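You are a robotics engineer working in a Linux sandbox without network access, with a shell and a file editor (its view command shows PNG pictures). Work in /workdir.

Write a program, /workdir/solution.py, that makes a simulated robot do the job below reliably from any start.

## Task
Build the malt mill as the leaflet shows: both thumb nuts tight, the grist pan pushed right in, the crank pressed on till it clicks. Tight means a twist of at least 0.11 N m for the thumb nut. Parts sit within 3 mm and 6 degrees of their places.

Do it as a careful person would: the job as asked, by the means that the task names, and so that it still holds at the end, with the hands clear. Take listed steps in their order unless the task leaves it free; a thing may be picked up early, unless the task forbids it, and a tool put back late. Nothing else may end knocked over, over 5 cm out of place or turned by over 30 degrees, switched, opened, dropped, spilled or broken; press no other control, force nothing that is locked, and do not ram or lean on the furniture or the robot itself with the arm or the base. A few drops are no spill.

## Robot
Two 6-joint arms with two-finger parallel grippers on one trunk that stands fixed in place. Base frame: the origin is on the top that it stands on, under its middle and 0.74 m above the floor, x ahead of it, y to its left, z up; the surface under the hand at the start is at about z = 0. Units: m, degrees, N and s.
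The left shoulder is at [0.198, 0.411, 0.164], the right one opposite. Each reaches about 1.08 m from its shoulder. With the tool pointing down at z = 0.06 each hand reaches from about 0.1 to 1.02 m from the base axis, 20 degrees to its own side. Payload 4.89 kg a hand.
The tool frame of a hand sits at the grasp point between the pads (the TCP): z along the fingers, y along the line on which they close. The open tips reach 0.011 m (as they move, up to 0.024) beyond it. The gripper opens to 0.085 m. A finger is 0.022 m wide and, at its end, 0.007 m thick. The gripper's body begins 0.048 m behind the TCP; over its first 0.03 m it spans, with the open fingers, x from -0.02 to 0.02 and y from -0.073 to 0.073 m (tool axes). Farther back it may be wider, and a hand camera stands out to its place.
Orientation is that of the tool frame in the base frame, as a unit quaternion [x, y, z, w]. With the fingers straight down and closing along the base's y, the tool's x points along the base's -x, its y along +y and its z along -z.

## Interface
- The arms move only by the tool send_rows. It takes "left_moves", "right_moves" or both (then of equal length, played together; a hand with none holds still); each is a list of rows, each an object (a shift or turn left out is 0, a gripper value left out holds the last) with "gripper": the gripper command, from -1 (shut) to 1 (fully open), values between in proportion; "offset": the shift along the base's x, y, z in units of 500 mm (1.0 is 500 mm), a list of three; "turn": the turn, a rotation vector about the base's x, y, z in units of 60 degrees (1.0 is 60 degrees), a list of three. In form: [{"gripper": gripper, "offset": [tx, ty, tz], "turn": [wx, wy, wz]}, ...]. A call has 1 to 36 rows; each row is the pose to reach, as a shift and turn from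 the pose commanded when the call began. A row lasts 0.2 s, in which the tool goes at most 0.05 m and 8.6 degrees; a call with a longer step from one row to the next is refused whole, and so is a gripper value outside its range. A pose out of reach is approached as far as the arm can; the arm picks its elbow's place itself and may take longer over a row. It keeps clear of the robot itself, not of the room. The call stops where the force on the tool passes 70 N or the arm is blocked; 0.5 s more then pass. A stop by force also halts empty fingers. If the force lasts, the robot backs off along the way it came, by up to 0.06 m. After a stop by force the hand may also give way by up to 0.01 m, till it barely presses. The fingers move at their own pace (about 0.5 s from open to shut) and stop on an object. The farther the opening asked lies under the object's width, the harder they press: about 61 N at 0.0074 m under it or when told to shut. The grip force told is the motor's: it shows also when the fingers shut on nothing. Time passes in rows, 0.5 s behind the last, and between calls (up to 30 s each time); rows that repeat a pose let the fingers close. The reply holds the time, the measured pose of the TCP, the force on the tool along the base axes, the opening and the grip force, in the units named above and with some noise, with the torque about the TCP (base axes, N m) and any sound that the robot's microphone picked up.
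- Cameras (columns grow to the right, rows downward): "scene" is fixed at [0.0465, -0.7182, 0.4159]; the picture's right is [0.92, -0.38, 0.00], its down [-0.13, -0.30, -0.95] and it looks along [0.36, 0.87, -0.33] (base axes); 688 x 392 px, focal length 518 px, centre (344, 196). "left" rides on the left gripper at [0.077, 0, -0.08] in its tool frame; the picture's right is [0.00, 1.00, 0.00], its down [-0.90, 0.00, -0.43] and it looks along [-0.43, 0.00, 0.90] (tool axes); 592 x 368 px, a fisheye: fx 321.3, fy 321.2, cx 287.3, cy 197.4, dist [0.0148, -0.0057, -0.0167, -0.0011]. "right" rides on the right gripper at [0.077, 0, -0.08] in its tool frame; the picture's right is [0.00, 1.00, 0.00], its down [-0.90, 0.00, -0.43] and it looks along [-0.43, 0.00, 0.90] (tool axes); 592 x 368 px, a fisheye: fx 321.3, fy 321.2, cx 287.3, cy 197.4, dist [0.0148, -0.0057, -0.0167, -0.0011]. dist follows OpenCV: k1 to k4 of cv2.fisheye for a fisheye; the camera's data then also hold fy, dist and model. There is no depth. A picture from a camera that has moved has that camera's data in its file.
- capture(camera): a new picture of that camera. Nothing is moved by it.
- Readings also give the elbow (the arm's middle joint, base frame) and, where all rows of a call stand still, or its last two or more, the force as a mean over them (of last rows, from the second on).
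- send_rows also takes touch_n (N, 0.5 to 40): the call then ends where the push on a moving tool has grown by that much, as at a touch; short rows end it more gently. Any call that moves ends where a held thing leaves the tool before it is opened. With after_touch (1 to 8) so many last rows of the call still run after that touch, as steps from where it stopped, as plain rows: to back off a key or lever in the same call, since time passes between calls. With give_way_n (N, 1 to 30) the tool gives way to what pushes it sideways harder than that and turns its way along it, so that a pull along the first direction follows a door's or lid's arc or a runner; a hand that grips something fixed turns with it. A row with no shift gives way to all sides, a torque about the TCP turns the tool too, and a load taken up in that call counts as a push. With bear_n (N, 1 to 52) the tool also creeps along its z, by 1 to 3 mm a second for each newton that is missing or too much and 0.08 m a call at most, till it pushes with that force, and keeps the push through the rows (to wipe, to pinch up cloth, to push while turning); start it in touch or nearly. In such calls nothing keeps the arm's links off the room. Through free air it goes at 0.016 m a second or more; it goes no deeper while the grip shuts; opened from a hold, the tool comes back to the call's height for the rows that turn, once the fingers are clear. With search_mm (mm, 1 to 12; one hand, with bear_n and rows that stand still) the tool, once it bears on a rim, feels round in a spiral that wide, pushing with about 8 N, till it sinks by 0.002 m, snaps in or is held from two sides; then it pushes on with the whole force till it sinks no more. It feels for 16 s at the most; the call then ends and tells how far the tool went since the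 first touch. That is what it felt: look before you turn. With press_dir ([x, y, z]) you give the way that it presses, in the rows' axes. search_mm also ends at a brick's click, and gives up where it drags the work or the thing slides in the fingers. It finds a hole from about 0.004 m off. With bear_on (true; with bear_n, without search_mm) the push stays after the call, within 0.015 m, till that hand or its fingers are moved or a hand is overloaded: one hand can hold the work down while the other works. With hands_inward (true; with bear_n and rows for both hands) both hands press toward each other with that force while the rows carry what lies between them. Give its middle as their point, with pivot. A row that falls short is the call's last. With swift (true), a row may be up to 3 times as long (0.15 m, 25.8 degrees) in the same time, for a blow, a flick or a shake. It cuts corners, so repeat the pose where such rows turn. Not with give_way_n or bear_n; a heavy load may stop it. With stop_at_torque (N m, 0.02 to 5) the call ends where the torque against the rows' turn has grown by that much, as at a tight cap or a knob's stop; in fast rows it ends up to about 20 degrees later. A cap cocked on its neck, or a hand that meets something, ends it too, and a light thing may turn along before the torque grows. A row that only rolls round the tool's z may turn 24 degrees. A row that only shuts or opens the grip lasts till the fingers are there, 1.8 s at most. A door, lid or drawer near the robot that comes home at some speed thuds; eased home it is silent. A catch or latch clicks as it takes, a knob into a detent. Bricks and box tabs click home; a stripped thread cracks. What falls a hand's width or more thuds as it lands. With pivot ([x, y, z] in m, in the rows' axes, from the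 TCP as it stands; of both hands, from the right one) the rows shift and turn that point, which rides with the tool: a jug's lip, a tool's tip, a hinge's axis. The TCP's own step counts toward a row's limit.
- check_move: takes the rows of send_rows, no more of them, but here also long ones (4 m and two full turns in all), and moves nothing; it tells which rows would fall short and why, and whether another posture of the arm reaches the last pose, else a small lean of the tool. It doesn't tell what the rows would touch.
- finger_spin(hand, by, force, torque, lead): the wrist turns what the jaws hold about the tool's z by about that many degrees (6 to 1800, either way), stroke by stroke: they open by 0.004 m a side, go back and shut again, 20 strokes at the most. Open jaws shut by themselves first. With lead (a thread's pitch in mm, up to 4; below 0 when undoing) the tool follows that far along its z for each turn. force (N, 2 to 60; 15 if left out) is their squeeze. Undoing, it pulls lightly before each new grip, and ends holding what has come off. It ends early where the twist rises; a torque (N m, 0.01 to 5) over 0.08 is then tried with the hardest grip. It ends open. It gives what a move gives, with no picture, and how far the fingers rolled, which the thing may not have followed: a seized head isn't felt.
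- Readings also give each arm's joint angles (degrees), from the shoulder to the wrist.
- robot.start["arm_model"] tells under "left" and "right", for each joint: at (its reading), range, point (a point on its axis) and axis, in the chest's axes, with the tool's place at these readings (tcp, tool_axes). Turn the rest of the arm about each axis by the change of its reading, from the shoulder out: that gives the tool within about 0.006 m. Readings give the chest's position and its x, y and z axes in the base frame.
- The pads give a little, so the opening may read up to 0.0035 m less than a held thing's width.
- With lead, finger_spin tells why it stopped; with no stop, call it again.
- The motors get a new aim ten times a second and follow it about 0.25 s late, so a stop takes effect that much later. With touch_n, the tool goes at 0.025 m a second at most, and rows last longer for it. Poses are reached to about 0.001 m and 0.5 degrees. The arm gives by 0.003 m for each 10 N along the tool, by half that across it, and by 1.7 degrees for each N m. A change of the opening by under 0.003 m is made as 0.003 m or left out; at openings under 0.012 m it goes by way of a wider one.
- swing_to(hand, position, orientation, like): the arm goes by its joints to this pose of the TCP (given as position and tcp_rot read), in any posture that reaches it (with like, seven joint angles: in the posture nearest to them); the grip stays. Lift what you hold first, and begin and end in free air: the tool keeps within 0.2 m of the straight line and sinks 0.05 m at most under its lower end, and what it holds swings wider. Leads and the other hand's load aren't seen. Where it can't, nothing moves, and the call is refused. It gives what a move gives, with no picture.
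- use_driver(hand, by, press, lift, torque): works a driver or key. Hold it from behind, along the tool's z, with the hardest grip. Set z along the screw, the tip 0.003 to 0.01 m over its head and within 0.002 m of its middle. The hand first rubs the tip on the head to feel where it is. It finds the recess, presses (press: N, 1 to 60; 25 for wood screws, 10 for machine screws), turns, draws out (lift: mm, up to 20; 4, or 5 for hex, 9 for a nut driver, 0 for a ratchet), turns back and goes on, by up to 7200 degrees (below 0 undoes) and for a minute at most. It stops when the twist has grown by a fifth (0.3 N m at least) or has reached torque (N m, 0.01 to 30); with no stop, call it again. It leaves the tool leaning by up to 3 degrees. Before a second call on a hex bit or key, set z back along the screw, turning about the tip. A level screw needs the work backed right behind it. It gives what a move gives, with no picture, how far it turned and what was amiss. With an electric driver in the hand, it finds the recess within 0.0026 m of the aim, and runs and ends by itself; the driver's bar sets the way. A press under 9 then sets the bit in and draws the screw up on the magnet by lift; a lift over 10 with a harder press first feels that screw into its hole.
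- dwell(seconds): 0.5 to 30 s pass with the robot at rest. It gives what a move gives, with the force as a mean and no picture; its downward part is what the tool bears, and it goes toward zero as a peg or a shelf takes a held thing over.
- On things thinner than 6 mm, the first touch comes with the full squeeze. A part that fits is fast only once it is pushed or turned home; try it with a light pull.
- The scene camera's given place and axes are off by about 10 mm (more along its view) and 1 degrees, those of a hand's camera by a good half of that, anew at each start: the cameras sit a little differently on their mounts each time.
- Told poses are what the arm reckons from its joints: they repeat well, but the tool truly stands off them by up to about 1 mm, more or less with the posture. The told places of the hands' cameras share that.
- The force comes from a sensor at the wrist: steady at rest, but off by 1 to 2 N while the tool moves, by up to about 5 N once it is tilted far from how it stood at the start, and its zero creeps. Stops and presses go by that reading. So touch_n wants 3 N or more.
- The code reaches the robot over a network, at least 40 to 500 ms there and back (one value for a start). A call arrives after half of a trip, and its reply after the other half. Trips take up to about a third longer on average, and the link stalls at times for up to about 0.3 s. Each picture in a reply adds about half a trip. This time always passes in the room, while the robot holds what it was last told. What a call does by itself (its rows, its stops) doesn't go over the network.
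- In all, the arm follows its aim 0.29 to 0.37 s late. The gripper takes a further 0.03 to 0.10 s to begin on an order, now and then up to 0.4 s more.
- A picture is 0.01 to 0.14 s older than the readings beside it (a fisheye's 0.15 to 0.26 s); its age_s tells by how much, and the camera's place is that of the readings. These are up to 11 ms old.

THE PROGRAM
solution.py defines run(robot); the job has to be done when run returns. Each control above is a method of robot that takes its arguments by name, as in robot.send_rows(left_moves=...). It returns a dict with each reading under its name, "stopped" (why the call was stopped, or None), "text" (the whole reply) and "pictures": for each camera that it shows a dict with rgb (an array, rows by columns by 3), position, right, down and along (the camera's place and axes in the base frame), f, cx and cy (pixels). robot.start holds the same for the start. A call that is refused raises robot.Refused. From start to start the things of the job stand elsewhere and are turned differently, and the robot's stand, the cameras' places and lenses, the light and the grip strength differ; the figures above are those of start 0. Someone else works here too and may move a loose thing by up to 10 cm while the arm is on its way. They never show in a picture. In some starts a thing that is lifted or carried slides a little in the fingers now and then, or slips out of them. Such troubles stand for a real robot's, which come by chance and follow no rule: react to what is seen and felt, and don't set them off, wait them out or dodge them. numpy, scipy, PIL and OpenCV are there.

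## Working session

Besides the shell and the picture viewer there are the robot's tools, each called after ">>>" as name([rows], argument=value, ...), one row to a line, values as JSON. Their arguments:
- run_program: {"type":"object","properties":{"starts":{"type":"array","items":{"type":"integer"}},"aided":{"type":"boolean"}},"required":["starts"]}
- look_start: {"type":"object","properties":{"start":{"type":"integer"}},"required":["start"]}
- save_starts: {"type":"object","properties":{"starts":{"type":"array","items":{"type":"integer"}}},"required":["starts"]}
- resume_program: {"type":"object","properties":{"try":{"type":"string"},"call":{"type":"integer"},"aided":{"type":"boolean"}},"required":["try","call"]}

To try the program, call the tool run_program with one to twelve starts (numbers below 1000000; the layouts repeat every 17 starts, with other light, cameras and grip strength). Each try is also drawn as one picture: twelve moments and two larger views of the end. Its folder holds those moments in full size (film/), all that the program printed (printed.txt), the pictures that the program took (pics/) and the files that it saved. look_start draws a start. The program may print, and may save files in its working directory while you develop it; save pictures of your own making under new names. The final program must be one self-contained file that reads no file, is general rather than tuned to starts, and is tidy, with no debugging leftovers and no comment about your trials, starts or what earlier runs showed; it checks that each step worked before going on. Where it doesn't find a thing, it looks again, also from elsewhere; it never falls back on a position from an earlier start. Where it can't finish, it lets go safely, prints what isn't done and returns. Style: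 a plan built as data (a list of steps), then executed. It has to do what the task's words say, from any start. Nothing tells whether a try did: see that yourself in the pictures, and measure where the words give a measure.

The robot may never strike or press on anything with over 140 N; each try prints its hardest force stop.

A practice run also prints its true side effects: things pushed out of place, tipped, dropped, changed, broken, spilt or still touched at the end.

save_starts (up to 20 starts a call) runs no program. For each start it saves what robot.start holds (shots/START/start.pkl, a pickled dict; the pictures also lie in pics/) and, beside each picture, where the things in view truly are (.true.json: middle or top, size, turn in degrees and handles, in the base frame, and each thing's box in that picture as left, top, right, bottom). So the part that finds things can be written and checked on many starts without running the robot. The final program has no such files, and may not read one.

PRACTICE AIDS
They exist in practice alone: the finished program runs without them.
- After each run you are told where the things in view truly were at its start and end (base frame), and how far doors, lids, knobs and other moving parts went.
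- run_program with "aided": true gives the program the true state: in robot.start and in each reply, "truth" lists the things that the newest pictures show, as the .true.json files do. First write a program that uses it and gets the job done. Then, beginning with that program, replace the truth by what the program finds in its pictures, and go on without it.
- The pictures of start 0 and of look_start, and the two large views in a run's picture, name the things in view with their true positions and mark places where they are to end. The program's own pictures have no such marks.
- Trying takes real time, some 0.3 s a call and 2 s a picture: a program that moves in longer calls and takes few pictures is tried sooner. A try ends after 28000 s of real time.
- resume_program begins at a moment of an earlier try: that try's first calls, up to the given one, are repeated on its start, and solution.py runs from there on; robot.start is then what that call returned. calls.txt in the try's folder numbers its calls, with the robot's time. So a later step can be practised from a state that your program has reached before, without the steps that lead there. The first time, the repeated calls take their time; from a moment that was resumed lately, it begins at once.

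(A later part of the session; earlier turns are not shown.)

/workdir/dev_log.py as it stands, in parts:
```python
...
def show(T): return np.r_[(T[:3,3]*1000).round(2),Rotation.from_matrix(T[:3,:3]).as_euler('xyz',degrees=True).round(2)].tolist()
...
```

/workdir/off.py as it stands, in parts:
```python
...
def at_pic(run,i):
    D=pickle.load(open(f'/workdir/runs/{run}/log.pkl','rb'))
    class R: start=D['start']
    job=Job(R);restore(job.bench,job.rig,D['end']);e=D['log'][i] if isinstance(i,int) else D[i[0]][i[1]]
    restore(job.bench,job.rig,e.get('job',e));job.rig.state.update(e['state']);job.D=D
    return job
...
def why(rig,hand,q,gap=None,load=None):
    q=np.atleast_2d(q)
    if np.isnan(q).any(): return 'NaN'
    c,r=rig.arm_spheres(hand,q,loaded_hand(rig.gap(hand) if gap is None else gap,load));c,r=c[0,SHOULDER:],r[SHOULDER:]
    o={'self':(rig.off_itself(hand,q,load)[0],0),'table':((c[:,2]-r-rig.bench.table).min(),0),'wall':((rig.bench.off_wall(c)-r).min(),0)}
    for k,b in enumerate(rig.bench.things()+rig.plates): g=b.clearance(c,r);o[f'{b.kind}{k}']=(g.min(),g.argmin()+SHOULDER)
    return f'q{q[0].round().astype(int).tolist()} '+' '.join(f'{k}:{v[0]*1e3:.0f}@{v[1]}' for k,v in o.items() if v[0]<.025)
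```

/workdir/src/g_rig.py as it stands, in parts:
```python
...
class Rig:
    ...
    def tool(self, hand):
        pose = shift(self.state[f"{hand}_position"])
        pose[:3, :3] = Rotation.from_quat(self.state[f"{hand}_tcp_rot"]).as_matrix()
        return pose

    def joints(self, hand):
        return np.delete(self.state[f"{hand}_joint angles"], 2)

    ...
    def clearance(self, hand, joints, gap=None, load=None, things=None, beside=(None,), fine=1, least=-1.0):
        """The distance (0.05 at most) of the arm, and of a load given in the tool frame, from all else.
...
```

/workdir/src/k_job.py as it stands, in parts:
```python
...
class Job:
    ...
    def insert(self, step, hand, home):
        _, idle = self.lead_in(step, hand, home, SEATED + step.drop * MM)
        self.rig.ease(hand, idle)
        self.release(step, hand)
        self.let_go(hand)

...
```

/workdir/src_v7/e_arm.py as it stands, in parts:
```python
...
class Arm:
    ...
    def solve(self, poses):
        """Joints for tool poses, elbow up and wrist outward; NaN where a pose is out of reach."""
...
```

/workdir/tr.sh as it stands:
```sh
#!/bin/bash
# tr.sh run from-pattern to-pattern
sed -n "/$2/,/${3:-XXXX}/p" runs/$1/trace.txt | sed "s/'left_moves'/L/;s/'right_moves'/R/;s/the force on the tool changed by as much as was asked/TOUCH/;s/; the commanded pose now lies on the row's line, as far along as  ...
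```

>>> run_program(starts=[9,14,2,6,8,10], aided=true)

```text
start 9: the program ran to its end; ended at 1953 s after 589 calls; force stops 0; side effects: none; picture: runs/033_start9/film.png
truly, at the start (base frame, m): mill frame middle [0.263, -0.158, 0.063], turned -86.0 degrees; bronze bearing middle [0.07, 0.049, 0.015], turned -74.0 degrees; bronze bearing middle [0.3, -0.014, 0.015], turned -126.0 degrees; bronze bearing middle [0.244, 0.068, 0.015], turned -121.0 degrees; bronze bearing middle [0.188, 0.018, 0.015], turned -125.0 degrees; drive roller middle [0.285, -0.397, 0.019], turned 11.0 degrees; idle roller middle [0.349, -0.37, 0.019], turned -169.0 degrees; keeper bar middle [0.362, 0.284, 0.009], turned 21.0 degrees; keeper bar middle [0.169, 0.196, 0.009], turned -132.0 degrees; malt hopper middle [0.41, -0.013, 0.05], turned -175.0 degrees; grist pan middle [0.366, 0.152, 0.019], turned -139.0 degrees; thumb nut middle [0.163, -0.346, 0.007], turned -22.0 degrees; thumb nut middle [0.151, -0.301, 0.007], turned 172.0 degrees; mill crank middle [0.165, -0.503, 0.009], turned -25.0 degrees; leaflet middle [0.528, -0.414, 0.138], turned -84.0 degrees; roller cradle middle [0.316, -0.377, 0.004], turned -79.0 degrees
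truly, at the end (base frame, m): mill frame middle [0.265, -0.153, 0.063], turned -100.0 degrees; bronze bearing middle [0.261, -0.094, 0.094], turned -100.0 degrees; bronze bearing middle [0.29, -0.1, 0.094], turned -100.0 degrees; drive roller middle [0.248, -0.162, 0.094], turned 170.0 degrees; idle roller middle [0.28, -0.157, 0.094], turned -11.0 degrees; keeper bar middle [0.275, -0.096, 0.11], turned -102.0 degrees; keeper bar middle [0.254, -0.21, 0.11], turned 79.0 degrees; malt hopper middle [0.265, -0.154, 0.133], turned -100.0 degrees; grist pan middle [0.254, -0.151, 0.037], turned -100.0 degrees; thumb nut middle [0.255, -0.21, 0.129], turned 59.0 degrees; thumb nut middle [0.276, -0.097, 0.129], turned -149.0 degrees; mill crank middle [0.229, -0.264, 0.061], turned 5.0 degrees; leaflet middle [0.528, -0.414, 0.138], turned -84.0 degrees
front left bearing: the bearing seems to have been moved
front left bearing: the bearing isn't where it was seen
crank: the right arm fell short
The malt mill is built.
real 1848

start 14: the program ran to its end; ended at 1583 s after 504 calls; force stops 0; side effects: none; picture: runs/033_start14/film.png
truly, at the start (base frame, m): mill frame middle [0.353, 0.153, 0.061], turned 97.0 degrees; bronze bearing middle [0.255, 0.351, 0.016], turned 98.0 degrees; bronze bearing middle [0.208, 0.21, 0.016], turned -11.0 degrees; bronze bearing middle [0.032, 0.124, 0.016], turned 52.0 degrees; bronze bearing middle [0.211, 0.158, 0.016], turned -12.0 degrees; drive roller middle [0.287, -0.05, 0.019], turned -27.0 degrees; idle roller middle [0.35, -0.069, 0.019], turned 153.0 degrees; keeper bar middle [0.007, 0.313, 0.01], turned -81.0 degrees; keeper bar middle [0.098, 0.269, 0.01], turned 137.0 degrees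; malt hopper middle [0.355, 0.374, 0.049], turned 90.0 degrees; grist pan middle [0.1, 0.571, 0.019], turned 79.0 degrees; thumb nut middle [0.221, 0.091, 0.008], turned 86.0 degrees; thumb nut middle [0.147, -0.045, 0.008], turned -121.0 degrees; mill crank middle [0.079, -0.105, 0.01], turned 2.0 degrees; leaflet middle [0.549, -0.144, 0.125], turned -81.0 degrees; roller cradle middle [0.321, -0.054, 0.005], turned -117.0 degrees
truly, at the end (base frame, m): mill frame middle [0.353, 0.151, 0.061], turned 96.0 degrees; bronze bearing middle [0.361, 0.207, 0.091], turned -83.0 degrees; bronze bearing middle [0.373, 0.098, 0.091], turned 97.0 degrees; bronze bearing middle [0.344, 0.095, 0.091], turned -83.0 degrees; drive roller middle [0.366, 0.164, 0.091], turned 7.0 degrees; idle roller middle [0.338, 0.15, 0.091], turned -173.0 degrees; keeper bar middle [0.347, 0.206, 0.106], turned 97.0 degrees; keeper bar middle [0.359, 0.096, 0.106], turned 96.0 degrees; malt hopper middle [0.352, 0.151, 0.128], turned 97.0 degrees; grist pan middle [0.419, 0.159, 0.036], turned 96.0 degrees; thumb nut middle [0.359, 0.096, 0.124], turned 64.0 degrees; thumb nut middle [0.347, 0.206, 0.124], turned -25.0 degrees; mill crank middle [0.354, 0.262, 0.059], turned -167.0 degrees; roller cradle middle [0.321, -0.054, 0.005], turned -117.0 degrees; leaflet middle [0.549, -0.144, 0.125], turned -81.0 degrees
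front right bearing: the hopper seems to have been moved
grist pan right in: no free way for the right arm
grist pan right in: no free way for the right arm
grist pan right in: no free way for the right arm
grist pan right in: no free way for the right arm
grist pan right in: no free way for the right arm
grist pan right in: no free way for the right arm
grist pan right in: no free way for the right arm
grist pan right in: no free way for the right arm
grist pan right in: no free way for the right arm
grist pan right in: no free way for the right arm
grist pan right in: no free way for the right arm
grist pan right in: no free way for the right arm
grist pan right in: no free way for the right arm
grist pan right in: no free way for the right arm
grist pan right in: no free way for the right arm
grist pan right in: no free way for the right arm
grist pan right in: no free way for the right arm
grist pan right in: no free way for the right arm
grist pan right in: no free way for the right arm
grist pan right in: no free way for the right arm
grist pan right in: no free way for the right arm
grist pan right in: no free way for the right arm
grist pan right in: no free way for the right arm
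grist pan right in: no free way for the right arm
standing clear: no free way for the right arm
standing clear: no free way for the right arm
standing clear: no free way for the right arm
standing clear: no free way for the right arm
standing clear: no free way for the right arm
standing clear: no free way for the right arm
standing clear: no free way for the right arm
standing clear: no free way for the right arm
standing clear: no free way for the right arm
standing clear: no free way for the right arm
standing clear: no free way for the right arm
standing clear: no free way for the right arm
standing clear: no free way for the right arm
standing clear: no free way for the right arm
standing clear: no free way for the right arm
standing clear: no free way for the right arm
standing clear: no free way for the right arm
standing clear: no free way for the right arm
standing clear: no free way for the right arm
standing clear: no free way for the right arm
standing clear: no free way for the right arm
standing clear: no free way for the right arm
standing clear: no free way for the right arm
standing clear: no free way for the right arm
Not done: grist pan right in, standing clear
real 1650

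start 2: the program ran to its end; ended at 1554 s after 561 calls; force stops 0; side effects: none; picture: runs/033_start2/film.png
truly, at the start (base frame, m): mill frame middle [0.49, 0.113, 0.064], turned 178.0 degrees; bronze bearing middle [0.103, 0.113, 0.016], turned -10.0 degrees; bronze bearing middle [0.191, -0.005, 0.016], turned 129.0 degrees; bronze bearing middle [0.246, 0.21, 0.016], turned -149.0 degrees; bronze bearing middle [0.278, -0.058, 0.016], turned 81.0 degrees; drive roller middle [0.396, -0.139, 0.02], turned 22.0 degrees; idle roller middle [0.453, -0.103, 0.02], turned 22.0 degrees; keeper bar middle [0.25, 0.53, 0.01], turned 103.0 degrees; keeper bar middle [0.317, 0.299, 0.01], turned -135.0 degrees; malt hopper middle [0.331, 0.117, 0.051], turned 10.0 degrees; grist pan middle [0.529, 0.345, 0.02], turned 158.0 degrees; thumb nut middle [0.199, -0.101, 0.008], turned 60.0 degrees; thumb nut middle [0.276, -0.203, 0.008], turned 79.0 degrees; mill crank middle [0.135, -0.196, 0.01], turned 33.0 degrees; leaflet middle [0.632, -0.24, 0.143], turned -90.0 degrees; roller cradle middle [0.423, -0.115, 0.005], turned -69.0 degrees
truly, at the end (base frame, m): mill frame middle [0.494, 0.106, 0.064], turned 174.0 degrees; bronze bearing middle [0.553, 0.115, 0.095], turned 174.0 degrees; bronze bearing middle [0.439, 0.128, 0.095], turned 174.0 degrees; drive roller middle [0.484, 0.123, 0.095], turned 84.0 degrees; idle roller middle [0.493, 0.091, 0.095], turned -97.0 degrees; keeper bar middle [0.437, 0.113, 0.111], turned -5.0 degrees; malt hopper middle [0.493, 0.105, 0.133], turned -7.0 degrees; grist pan middle [0.494, 0.117, 0.038], turned 174.0 degrees; thumb nut middle [0.437, 0.112, 0.13], turned 13.0 degrees; mill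 crank middle [0.381, 0.135, 0.062], turned 82.0 degrees
rear left bearing: a part slipped out of the fingers
front left bearing: a part slipped out of the fingers
The malt mill is built.
real 1477

start 6: the program ran to its end; ended at 1683 s after 556 calls; force stops 0; side effects: none; picture: runs/033_start6/film.png
truly, at the start (base frame, m): mill frame middle [0.274, -0.03, 0.056], turned -77.0 degrees; bronze bearing middle [0.099, -0.011, 0.008], turned -91.0 degrees; bronze bearing middle [0.091, 0.107, 0.008], turned 126.0 degrees; bronze bearing middle [0.337, 0.189, 0.008], turned 149.0 degrees; bronze bearing middle [0.162, -0.048, 0.008], turned -112.0 degrees; drive roller middle [0.431, -0.225, 0.012], turned -18.0 degrees; idle roller middle [0.499, -0.234, 0.012], turned 162.0 degrees; keeper bar middle [0.306, 0.3, 0.002], turned -61.0 degrees; keeper bar middle [0.515, 0.003, 0.002], turned 47.0 degrees; malt hopper middle [0.255, 0.175, 0.043], turned 8.0 degrees; grist pan middle [0.589, 0.324, 0.012], turned -91.0 degrees; thumb nut middle [0.186, -0.229, 0.0], turned 30.0 degrees; thumb nut middle [0.312, -0.285, 0.0], turned 125.0 degrees; mill crank middle [0.213, -0.302, 0.003], turned 4.0 degrees; leaflet middle [0.666, -0.301, 0.123], turned -88.0 degrees; roller cradle middle [0.467, -0.224, -0.003], turned -108.0 degrees
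truly, at the end (base frame, m): mill frame middle [0.271, -0.026, 0.056], turned -63.0 degrees; bronze bearing middle [0.232, 0.018, 0.086], turned 117.0 degrees; bronze bearing middle [0.259, 0.031, 0.086], turned -63.0 degrees; drive roller middle [0.264, -0.044, 0.086], turned -153.0 degrees; idle roller middle [0.285, -0.019, 0.086], turned 27.0 degrees; keeper bar middle [0.245, 0.024, 0.102], turned 116.0 degrees; malt hopper middle [0.271, -0.025, 0.125], turned -63.0 degrees; grist pan middle [0.261, -0.03, 0.03], turned -62.0 degrees; thumb nut middle [0.245, 0.024, 0.121], turned -130.0 degrees; mill crank middle [0.31, -0.135, 0.054], turned -159.0 degrees
grist pan into the frame's mouth: no free way for the left arm
The malt mill is built.
real 1628

start 8: the program ran to its end; ended at 1534 s after 523 calls; force stops 0; side effects: none; picture: runs/033_start8/film.png
truly, at the start (base frame, m): mill frame middle [0.372, -0.132, 0.063], turned -166.0 degrees; bronze bearing middle [0.223, 0.12, 0.013], turned 143.0 degrees; bronze bearing middle [0.507, -0.159, 0.013], turned 68.0 degrees; bronze bearing middle [0.115, 0.158, 0.013], turned 163.0 degrees; bronze bearing middle [0.55, 0.095, 0.013], turned -16.0 degrees; drive roller middle [0.386, -0.418, 0.017], turned 19.0 degrees; idle roller middle [0.448, -0.382, 0.017], turned -161.0 degrees; keeper bar middle [0.063, -0.109, 0.007], turned 157.0 degrees; keeper bar middle [0.064, 0.085, 0.007], turned -90.0 degrees; malt hopper middle [0.441, 0.038, 0.049], turned -97.0 degrees; grist pan middle [0.332, 0.256, 0.017], turned -30.0 degrees; thumb nut middle [0.214, -0.148, 0.005], turned 136.0 degrees; thumb nut middle [0.187, -0.353, 0.005], turned -8.0 degrees; mill crank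 middle [0.286, -0.543, 0.007], turned -3.0 degrees; leaflet middle [0.643, -0.487, 0.137], turned -92.0 degrees; roller cradle middle [0.415, -0.393, 0.002], turned -71.0 degrees
truly, at the end (base frame, m): mill frame middle [0.375, -0.128, 0.063], turned -167.0 degrees; drive roller middle [0.359, -0.115, 0.095], turned 103.0 degrees; idle roller middle [0.378, -0.143, 0.095], turned -77.0 degrees; keeper bar middle [0.316, -0.141, 0.112], turned -167.0 degrees; malt hopper middle [0.376, -0.128, 0.135], turned -167.0 degrees; grist pan middle [0.371, -0.116, 0.035], turned -168.0 degrees; thumb nut middle [0.316, -0.141, 0.131], turned 158.0 degrees; mill crank middle [0.254, -0.139, 0.061], turned 88.0 degrees; leaflet middle [0.643, -0.487, 0.137], turned -92.0 degrees
grist pan into the frame's mouth: a part slipped out of the fingers
The malt mill is built.
real 1572

start 10: the program ran to its end; ended at 1724 s after 574 calls; force stops 0; side effects: none; picture: runs/033_start10/film.png
truly, at the start (base frame, m): mill frame middle [0.205, 0.108, 0.06], turned -25.0 degrees; bronze bearing middle [0.041, 0.107, 0.012], turned 92.0 degrees; bronze bearing middle [0.216, -0.05, 0.012], turned 99.0 degrees; bronze bearing middle [0.192, 0.289, 0.012], turned -146.0 degrees; bronze bearing middle [0.077, 0.295, 0.012], turned -12.0 degrees; drive roller middle [0.341, -0.097, 0.015], turned -17.0 degrees; idle roller middle [0.41, -0.106, 0.015], turned 163.0 degrees; keeper bar middle [0.485, 0.317, 0.005], turned -176.0 degrees; keeper bar middle [0.215, 0.445, 0.005], turned 115.0 degrees; malt hopper middle [0.395, 0.167, 0.047], turned -80.0 degrees; grist pan middle [0.356, 0.423, 0.016], turned -126.0 degrees; thumb nut middle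 [0.149, -0.079, 0.003], turned 13.0 degrees; thumb nut middle [0.254, -0.094, 0.003], turned 36.0 degrees; mill crank middle [0.25, -0.27, 0.006], turned 39.0 degrees; leaflet middle [0.594, -0.187, 0.136], turned -87.0 degrees; roller cradle middle [0.377, -0.095, 0.0], turned -107.0 degrees
truly, at the end (base frame, m): mill frame middle [0.203, 0.108, 0.06], turned -13.0 degrees; drive roller middle [0.212, 0.09, 0.092], turned -103.0 degrees; idle roller middle [0.206, 0.123, 0.092], turned 77.0 degrees; keeper bar middle [0.145, 0.121, 0.108], turned 167.0 degrees; keeper bar middle [0.26, 0.095, 0.108], turned -12.0 degrees; malt hopper middle [0.204, 0.108, 0.131], turned 167.0 degrees; grist pan middle [0.2, 0.098, 0.033], turned -13.0 degrees; thumb nut middle [0.146, 0.121, 0.127], turned 45.0 degrees; thumb nut middle [0.259, 0.095, 0.127], turned 111.0 degrees; mill crank middle [0.314, 0.067, 0.058], turned -111.0 degrees
drive roller: the keeper bar seems to have been moved
left thumb nut: the fingers didn't close on the thumb nut as they should
left thumb nut: the thumb nut seems to have been moved
left thumb nut: the thumb nut isn't where it was seen
The malt mill is built.
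real 1609
```

```bash
cd /workdir; cp -r src src_v8; python3 verdict.py 033 2>&1 | cut -c1-400; grep -n "==" runs/033_start14/trace.txt | sed -n '14,22p' | cut -c1-120
```

```text
033_start10 13 of 13 crank0[0.6, 0.4, 0.3]y-8t90 pan0[-0.7, -0.0, -0.9]y0t0
033_start14 13 of 13 crank0[0.0, 0.9, -0.1]y7t90 pan0[1.2, -55.7, -0.7]y1t0
033_start2 13 of 13 crank0[0.1, -1.9, 0.1]y-2t90 pan0[1.1, -0.7, -0.4]y0t0
033_start6 13 of 13 crank0[1.0, 0.2, 0.9]y-6t90 pan0[-1.0, -0.6, 0.1]y1t0
033_start8 13 of 13 crank0[0.6, -0.7, 0.7]y-15t90 pan0[1.2, -2.0, -0.8]y-1t0
033_start9 13 of 13 crank0[0.2, -1.0, 0.1]y15t90 pan0[-0.1, -0.9, -0.4]y0t0
802:   # == crank cp13 call 374 real 1175
866:   # == hopper cp14 call 410 real 1259
903:   # == grist pan into the frame's mouth cp15 call 433 real 1306
933:   # == grist pan into the frame's mouth cp16 call 457 real 1351
971:   # == grist pan right in cp17 call 485 real 1439
992:   # == grist pan right in cp18 call 500 real 1473
994:   # == grist pan right in cp19 call 500 real 1476
996:   # == grist pan right in cp20 call 500 real 1477
998:   # == grist pan right in cp21 call 500 real 1479
```

View /workdir/runs/033_start14/film.png

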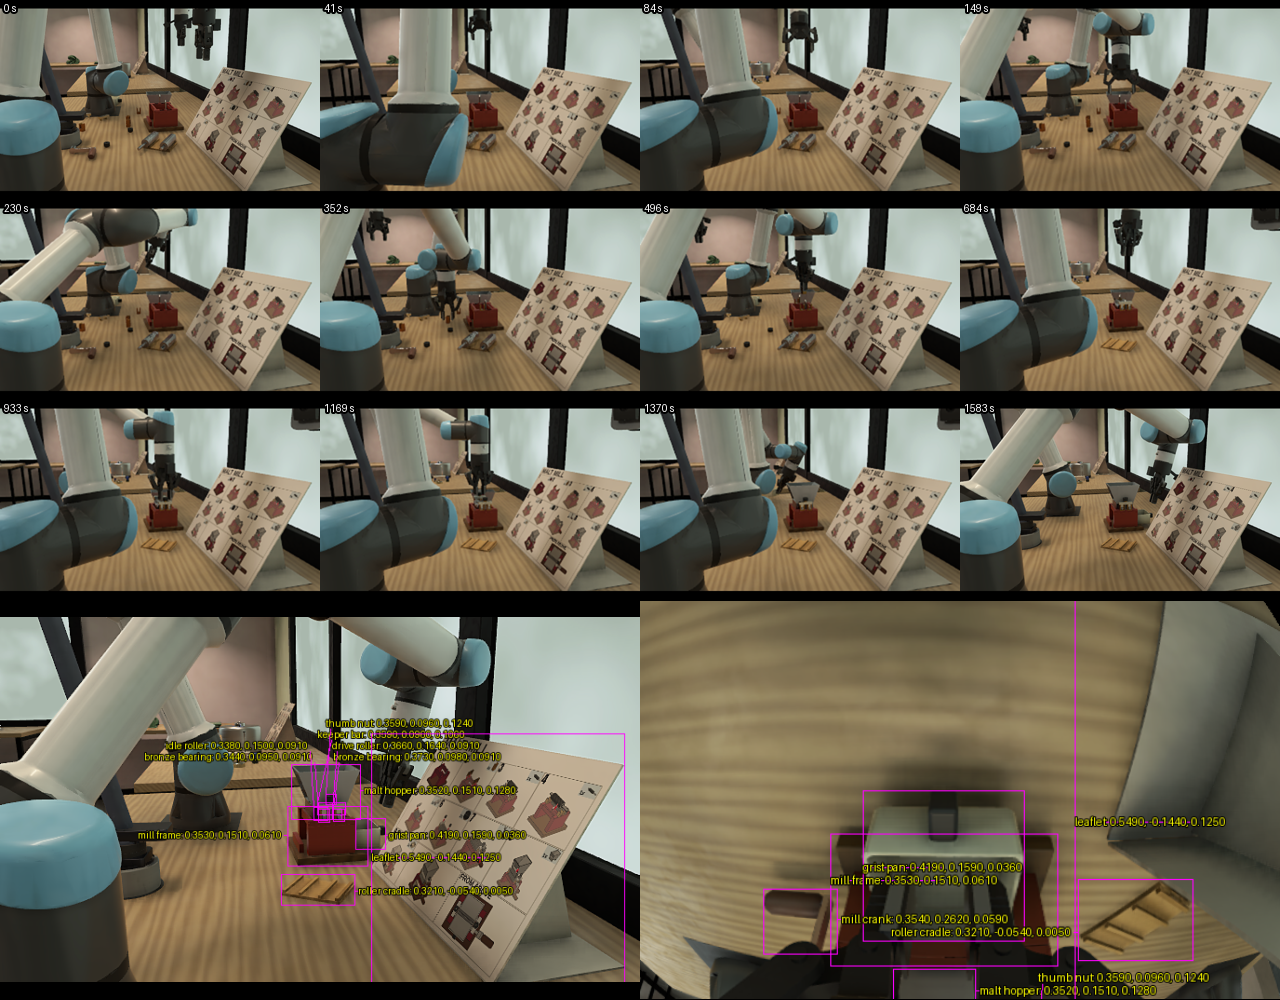

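```bash
cd /workdir && ./tr.sh 033_start14 478 504 170 | cut -c1-170 | grep -v "== \|SETBACK"; cat > /tmp/a.py <<'E'
import sys;sys.path.insert(0,'/workdir')
from off import *
job=at_pic('033_start14',('check',18));rig=job.rig
q=rig.joints('right');print(why(rig,'right',q),rig.clearance('right',q),rig.bench.wall,show(rig.tool('right')))
job=at_pic('033_start14',('check',30));rig=job.rig
q=rig.joints('right');print(why(rig,'right',q),rig.clearance('right',q),rig.bench.wall,show(rig.tool('right')))
print(rig.arms['right'].solve(rig.tool('right')), rig.joints('left'))
E
python3 /tmp/a.py
```

```text
   # inspected crank [46.92,-71.59,9.52,90.0,0.0,-88.01] moved [0.001,0.114] [0.497,0.013,0.483,0.144] 0.9660000205039978
   # transfer crank left crank 4.279 tilt 20.0 20.0 
380 t1199.8  {L: 7} [96.3,-86.2,141.5] F[0.7,0.1,-1.4] gap21.3 g0.0
381 capture left [122]
382 t1203.5  {L: 5,touch_n: 9} [97.0,-87.2,75.4] F[0.8,0.2,-0.6] gap21.3 g0.1
383 capture left [123]
   # seen [-0.39,0.0,0.55,0.0,-0.06,-0.0] 0.423 0.9679999947547913
384 t1206.7  {L: 10,touch_n: 7} [78.5,-85.5,28.3] F[1.0,-0.2,-0.8] gap21.3 g0.0
385 t1207.8  {L: 1} [78.4,-85.5,28.3] F[0.6,-0.2,-0.6] gap5.6 g40.2
386 capture left [124]
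   # held [0.45,0.67,-0.09,-0.15,-0.19,-0.15] 0.355 gap 5.6 4.9
387 t1210.0  {L: 5,touch_n: 13} [78.4,-86.0,58.0] F[0.7,0.6,-2.2] gap5.6 g40.9
388 t1216.8  {L: 29} [250.6,228.8,191.7] F[-1.1,0.6,-1.8] gap5.6 g39.8
389 t1219.2  {L: 8} [323.2,260.1,139.2] F[-1.0,1.0,-1.8] gap5.6 g40.1
390 capture left [125]
   # load [1.12,-0.24,-1.27,-0.18,1.8,-0.37] 0.317 0.399 
   # frame [0.12,-0.17,-0.06,0.0,0.0,0.08] 0.596
391 t1221.3  {L: 5,touch_n: 9} [323.3,260.3,114.7] F[-1.3,0.4,-1.2] gap5.6 g40.2
392 capture left [126]
   # load [0.06,-0.13,-0.13,-0.02,0.03,-0.09] 0.307 0.323 
   # frame [-0.0,0.13,-0.12,0.0,0.0,-0.04] 0.541
393 t1229.7  {R: 36} [413.2,-258.3,184.6] F[-0.9,-0.4,0.6] gap0.0 g33.1
394 t1234.2  {R: 19} [378.5,56.6,97.4] F[-0.3,-0.6,-0.2] gap0.0 g34.0
395 t1236.6  {R: 11,touch_n: 4} [376.7,72.7,96.5] F[-0.3,-2.0,-0.2] gap0.0 g32.0 {row 9 (right): "TOUCH"}
396 capture left [127]
   # load [0.09,-0.16,-0.18,-0.05,0.06,-0.12] 0.322 0.336 
   # frame [0.04,0.11,0.06,0.0,0.0,0.04] 0.535
397 t1238.0  {L: 2,touch_n: 9} [323.6,260.6,108.8] F[-1.0,0.4,-1.5] gap5.6 g40.6
398 t1240.5  {L: 9,touch_n: 5} [324.4,243.7,109.1] F[-1.4,2.1,-1.4] gap5.6 g40.3 {row 9 (left): "TOUCH"}
   # off [1.29,0.63,0.15]
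   # off [1.29,0.63,0.15]
399 t1242.0  {L: 4,bear_n: 8,press_dir: [0.113,-0.994,-0.0]} [324.8,243.5,109.1] F[-3.3,6.0,-0.6] gap5.6 g39.4
400 t1243.5  {L: 4,bear_n: 14,press_dir: [0.113,-0.994,-0.0]} [324.4,243.3,109.1] F[-4.1,11.9,0.2] gap5.6 g40.3
401 t1245.0  {L: 4,bear_n: 20,press_dir: [0.113,-0.994,-0.0]} [324.4,241.3,109.0] F[-3.3,16.1,1.3] gap5.6 g40.0
402 t1246.6  {L: 4,bear_n: 27,press_dir: [0.113,-0.994,-0.0]} [325.1,238.9,109.2] F[-6.4,22.6,1.6] gap5.6 g39.8 {heard: snap}
   # off [-3.56,0.47,0.25]
   # pressed 52 -3.561 snap
403 t1247.5  {L: 1} [324.9,239.2,109.2] F[-0.4,9.1,0.2] gap5.6 g39.9
404 t1248.4  {L: 1} [324.9,239.4,109.3] F[0.1,4.3,-2.1] gap5.6 g39.9
405 t1249.3  {L: 1} [325.6,239.9,109.3] F[-2.1,2.1,-1.3] gap5.6 g40.0
406 t1250.6  {R: 3} [377.8,59.3,97.2] F[0.0,-0.6,-0.3] gap0.0 g33.8
407 t1251.8  {L: 1} [325.8,239.6,109.4] F[-1.0,0.2,-1.2] gap19.9 g0.1
408 t1253.7  {L: 6} [313.7,238.9,142.5] F[-1.3,0.3,-1.2] gap19.9 g0.0
409 t1258.3 dwell {seconds: 4} [313.7,238.9,142.4] F[-1.3,0.6,-1.4] gap19.9 g0.0 [377.7,59.4,97.2] F[-0.3,-0.6,-0.1] gap0.0 g33.6
410 capture left [128]
   # frame [-2.94,-0.46,0.01,0.0,0.0,0.13] 0.541
   # seated crank 1 [-0.05,-0.17,0.22,0.23,-0.07,-0.0] [-0.57,10.03,0.18,-8.36,-0.43,0.22] [0.437,0.479]
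   # checked  
411 t1265.7  {L: 31} [-202.7,725.6,366.5] F[0.0,0.3,-0.5] gap19.9 g0.1
412 t1270.8  {R: 20} [359.2,378.3,193.9] F[-0.5,-0.7,-0.6] gap0.0 g33.2
413 capture right [129]
414 t1274.0  {R: 11} [413.0,386.8,193.7] F[-1.0,-0.8,-0.3] gap0.0 g33.4
415 capture right [130]
   # inspected hopper [379.13,428.92,-0.67,0.0,0.0,-90.56] moved [0.0,179.982] [0.449,0.449] 0.8790000081062317
   # transfer hopper left hopper 0.549 tilt 0.0 0.0 
416 t1281.0  {R: 27} [615.4,-189.5,635.5] F[-1.2,-0.9,-0.9] gap0.0 g33.7
417 t1288.9  {R: 36} [397.7,-653.0,376.6] F[-0.5,-0.2,0.3] gap0.0 g33.8
418 t1290.0  {R: 2} [387.9,-654.5,366.6] F[-0.3,-0.4,0.2] gap0.0 g34.0
419 t1295.6  {L: 24} [379.3,470.1,150.2] F[-0.5,0.4,-1.0] gap19.9 g0.0
420 capture left [131]
   # seen [-0.62,-0.57,0.0,0.0,0.0,-0.09] 0.569 0.9800000190734863
421 t1298.5  {L: 9,touch_n: 7} [380.3,470.3,100.9] F[-0.1,0.4,-0.5] gap19.9 g0.1
422 t1299.7  {L: 1} [380.2,470.3,100.2] F[-0.4,-0.1,-1.0] gap2.8 g37.0
423 capture left [132]
   # held [0.22,0.11,-0.02,-0.03,-0.22,0.13] 0.584 gap 2.8 2.69
424 t1301.9  {L: 5,touch_n: 13} [380.0,469.9,130.4] F[0.2,0.5,-2.6] gap2.8 g36.8
425 t1307.4  {L: 23} [349.2,193.1,238.2] F[-0.4,0.1,-2.3] gap2.8 g37.2
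426 capture left [133]
   # load [0.06,0.03,0.05,-0.08,0.05,-0.04] 0.531 0.531 
   # frame [0.37,0.07,-0.12,0.0,0.0,0.03] 0.492
427 t1309.6  {L: 5,touch_n: 9} [348.5,192.9,213.6] F[0.0,-0.3,-2.1] gap2.8 g36.9
428 capture left [134]
   # load [0.03,-0.02,0.07,-0.08,-0.02,-0.01] 0.566 0.561 
   # frame [0.26,-0.0,-0.12,0.0,0.0,-0.03] 0.607
429 t1311.0  {L: 2,touch_n: 9} [349.4,192.6,208.0] F[0.1,-0.1,-2.3] gap2.8 g36.5
430 t1314.6  {L: 14,touch_n: 5} [349.0,193.0,179.3] F[-0.1,0.4,-0.5] gap2.8 g36.8 {row 14 (left): "TOUCH"}
   # off [-0.07,-0.17,0.27]
   # off [-0.07,-0.17,0.27]
431 t1315.9  {L: 1} [348.9,193.0,179.3] F[-0.3,0.7,-0.9] gap12.9 g0.1
432 t1317.8  {L: 6} [348.8,192.9,214.4] F[0.0,-0.1,-1.8] gap12.9 g0.1
433 capture left [135]
   # frame [-0.37,0.31,0.19,0.0,0.0,-0.13] 0.536
   # seated hopper 1 [0.5,-0.19,-0.06,0.07,-0.24,0.14] [1.66,0.21,0.38,0.24,-0.93,0.13] [0.59,0.635]
   # checked  
434 t1322.0  {L: 15} [304.1,346.7,613.2] F[0.1,0.0,-1.2] gap12.9 g0.0
435 t1330.1  {R: 36} [452.9,235.6,192.1] F[-0.7,-0.3,0.3] gap0.0 g34.2
436 t1333.5  {R: 13} [187.8,516.5,139.3] F[-0.9,-0.2,0.3] gap0.0 g33.6
437 capture right [136]
438 t1336.2  {R: 9} [190.2,521.4,140.0] F[-1.2,0.0,0.0] gap0.0 g33.8
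439 capture right [137]
   # inspected pan [89.01,573.21,-0.67,0.0,0.0,78.97] moved [0.001,0.042] [0.539,0.516] 0.9440000057220459
   # transfer pan left None 6.904 tilt 30.0 30.0 
440 t1345.7  {R: 36} [438.3,-427.2,614.4] F[-0.8,-0.8,-0.3] gap0.0 g34.1
441 t1348.8  {R: 12} [388.5,-655.2,366.1] F[-0.7,-0.3,0.3] gap0.0 g33.6
442 t1353.1  {L: 18} [188.3,554.3,140.3] F[1.1,0.4,-0.9] gap30.8 g0.1
443 capture left [138]
444 t1356.2  {L: 5,touch_n: 9} [187.4,553.7,86.4] F[0.9,0.3,-0.8] gap30.8 g0.0
445 capture left [139]
   # seen [0.03,-0.73,0.0,0.0,0.0,0.04] 0.475 0.9340000152587891
446 t1359.3  {L: 10,touch_n: 7} [164.4,559.2,44.5] F[0.6,0.0,-0.4] gap30.8 g0.1
447 t1360.5  {L: 1} [164.2,558.0,44.4] F[1.1,-0.4,-0.4] gap14.8 g41.9
448 capture left [140]
   # held [-0.64,0.37,-0.82,-0.14,0.42,0.45] 0.343 gap 14.8 14.413
449 t1362.7  {L: 5,touch_n: 13} [164.4,558.4,73.8] F[0.9,0.1,-2.5] gap14.8 g42.1
450 t1366.1  {L: 13} [266.4,639.1,159.4] F[0.5,0.1,-2.1] gap14.8 g41.7
451 capture left [141]
452 t1370.4  {L: 7,touch_n: 9} [266.0,639.2,74.1] F[1.2,1.1,-1.4] gap14.8 g41.3
453 capture left [142]
   # load [-0.12,0.13,0.26,0.31,0.3,0.21] 0.36 0.368 
454 t1372.2  {L: 3,touch_n: 9} [266.3,639.4,56.5] F[0.7,0.3,-1.5] gap14.8 g41.8
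455 t1374.3  {L: 7,touch_n: 3} [267.0,639.2,44.2] F[1.0,0.6,-0.9] gap14.8 g41.9 {row 7 (left): "TOUCH"}
456 t1375.4  {L: 1} [266.9,639.2,44.1] F[0.8,0.5,-1.4] gap30.8 g0.1
457 t1377.4  {L: 6} [281.9,629.6,74.1] F[0.2,0.6,-1.9] gap30.8 g0.1
458 t1382.4  {L: 21} [303.4,347.1,613.3] F[0.6,0.5,-0.5] gap30.8 g0.1
459 t1390.6  {R: 36} [546.4,176.9,361.8] F[-0.8,-0.5,-0.4] gap0.0 g33.2
460 t1394.9  {R: 18} [259.0,580.0,139.7] F[-1.2,-0.4,-0.2] gap0.0 g33.4
461 capture right [143]
462 t1397.7  {R: 9} [264.5,583.8,138.8] F[-0.9,-0.6,0.1] gap0.0 g33.7
463 capture right [144]
   # inspected pan [200.71,677.84,-0.67,0.0,0.0,59.61] moved [0.0,0.39] [0.526,0.488] 0.9470000267028809
   # transfer pan left grist pan into the frames mouth 2.621 tilt 7.5 7.5 
464 t1406.4  {R: 36} [567.0,-357.5,634.0] F[-0.6,-0.4,-0.1] gap0.0 g34.0
465 t1412.9  {R: 29} [387.6,-654.2,366.5] F[-0.7,-0.3,0.3] gap0.0 g33.7
466 t1417.8  {L: 21} [264.3,640.4,139.7] F[-0.4,0.0,-0.8] gap30.8 g0.0
467 capture left [145]
468 t1420.5  {L: 5,touch_n: 9} [263.2,640.6,96.5] F[0.0,0.8,-0.8] gap30.8 g0.0
469 capture left [146]
   # seen [0.12,-0.57,0.0,0.0,0.0,0.34] 0.423 0.9679999947547913
470 t1423.7  {L: 10,touch_n: 7} [259.2,644.2,46.9] F[-0.1,0.3,-1.3] gap30.8 g0.1
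471 t1424.8  {L: 1} [259.3,644.1,46.6] F[0.3,0.3,-1.1] gap14.8 g42.0
472 capture left [147]
   # held [-0.47,0.77,0.43,0.04,0.01,0.4] 0.187 gap 14.8 14.413
473 t1427.0  {L: 5,touch_n: 13} [259.3,644.2,76.8] F[0.3,-0.1,-2.1] gap14.8 g41.9
474 t1458.4  {L: 34,touch_n: 9} [487.4,323.1,215.9] F[-1.6,1.3,-1.6] gap14.8 g41.7
475 t1470.0  {L: 22,touch_n: 9} [532.0,182.5,103.3] F[-0.1,0.5,-1.1] gap14.8 g41.8
476 t1471.5  {L: 3,touch_n: 9} [524.9,170.4,95.7] F[0.3,0.3,-1.6] gap14.8 g41.7
477 capture left [148]
   # load [0.36,-0.07,-0.17,0.04,-0.18,0.02] 0.351 0.376 
478 t1473.4  {L: 4,touch_n: 9} [525.1,170.7,72.6] F[-0.2,0.4,-1.1] gap14.8 g41.5
479 capture left [149]
   # load [0.42,-0.06,-0.26,0.01,-0.15,0.03] 0.346 0.372 
480 t1474.7  {L: 2} [525.4,170.6,66.2] F[0.3,-0.3,-1.4] gap14.8 g41.7
481 t1479.6  {L: 21,touch_n: 4} [474.4,164.7,65.9] F[0.1,0.3,-1.6] gap14.8 g41.2
   # off [-0.06,0.06,2.66]
482 t1480.9  {L: 3,touch_n: 3} [474.4,164.7,62.8] F[1.1,-0.1,-0.1] gap14.8 g41.8 {row 3 (left): "TOUCH"}
483 t1482.3  {L: 1} [474.2,164.8,62.8] F[0.4,0.3,-1.3] gap18.8 g0.1
484 t1484.2  {L: 6} [478.6,165.4,97.3] F[0.0,-0.4,-1.0] gap18.8 g0.0
485 capture left [150]
   # seated pan 1 [0.03,0.12,0.04,0.14,0.03,0.1] [0.69,-0.42,1.4,0.73,-0.53,-0.19] [0.395,0.43]
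   # checked  
486 t1487.4  {L: 11} [461.6,136.8,168.9] F[0.4,0.6,-1.5] gap18.8 g0.1
487 capture left [151]
488 t1492.7  {L: 22} [432.3,610.7,346.1] F[0.1,0.4,-0.8] gap18.8 g0.0
489 t1494.5  {L: 5} [388.4,654.2,366.3] F[-0.1,-0.1,-1.5] gap18.8 g0.1
490 t1501.0  {R: 29} [458.3,131.5,168.8] F[-1.0,0.1,0.7] gap0.0 g33.5
491 capture right [152]
   # inspected pan [407.61,156.85,16.34,0.14,0.03,96.66] moved [0.0,0.097] [0.378] 0.9359999895095825
   # transfer pan right None 6.984 tilt 15.144 15.0 
492 t1508.8  {R: 26} [489.3,166.8,140.4] F[-1.1,-0.1,0.6] gap30.8 g0.1
493 capture right [153]
494 t1511.0  {R: 4,touch_n: 9} [488.9,165.9,108.2] F[-0.8,-0.5,0.5] gap30.8 g0.0
495 capture right [154]
   # seen [0.57,-0.47,0.0,0.0,-0.0,-0.12] 0.374 0.9520000219345093
496 t1514.0  {R: 9,touch_n: 7} [477.0,165.7,60.4] F[-0.1,-0.1,0.7] gap30.8 g0.1
497 t1515.1  {R: 1} [477.1,165.7,60.3] F[-0.3,-0.1,0.3] gap14.8 g41.6
498 capture right [155]
   # held [0.43,1.5,0.09,0.25,0.06,-0.72] 0.239 gap 14.8 14.413
499 t1517.3  {R: 5,touch_n: 13} [478.1,165.9,86.4] F[4.0,-0.2,-11.0] gap14.8 g41.9
500 t1522.0  {L: 20} [-202.6,726.2,367.0] F[0.6,-0.1,-0.9] gap18.8 g0.2
501 t1548.3  {L: 27} [304.5,346.3,612.4] F[-0.4,0.1,-1.1] gap18.8 g0.1
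502 t1580.1  {R: 36,touch_n: 3} [477.3,165.4,81.5] F[-0.7,-0.4,0.3] gap14.8 g42.1 {row 6 (right): "TOUCH"}
503 t1581.4  {R: 1} [477.2,165.3,81.5] F[-1.0,-0.2,0.3] gap18.8 g0.1
504 t1583.3  {R: 6} [485.9,166.7,115.2] F[-1.2,-0.2,0.0] gap18.8 g0.0
q[41, 42, 70, 100, 82, -146] hopper12:22@133 [0.02155579] (array([0.9945219 , 0.10452846, 0.        ]), np.float64(0.6870780265315767)) [477.9, 165.9, 86.7, -179.92, 13.33, 6.59]
q[41, 42, 69, 100, 82, -146] hopper12:21@133 [0.02139222] (array([0.9945219 , 0.10452846, 0.        ]), np.float64(0.6870780265315767)) [477.0, 166.0, 87.9, -179.91, 13.58, 6.59]
[[  41.17981084   41.54705301   69.30366075   99.65855148   82.26683799
  -146.16282383]] [-14.6 -19.7  61.8  41.8  90.2   0.6]
```

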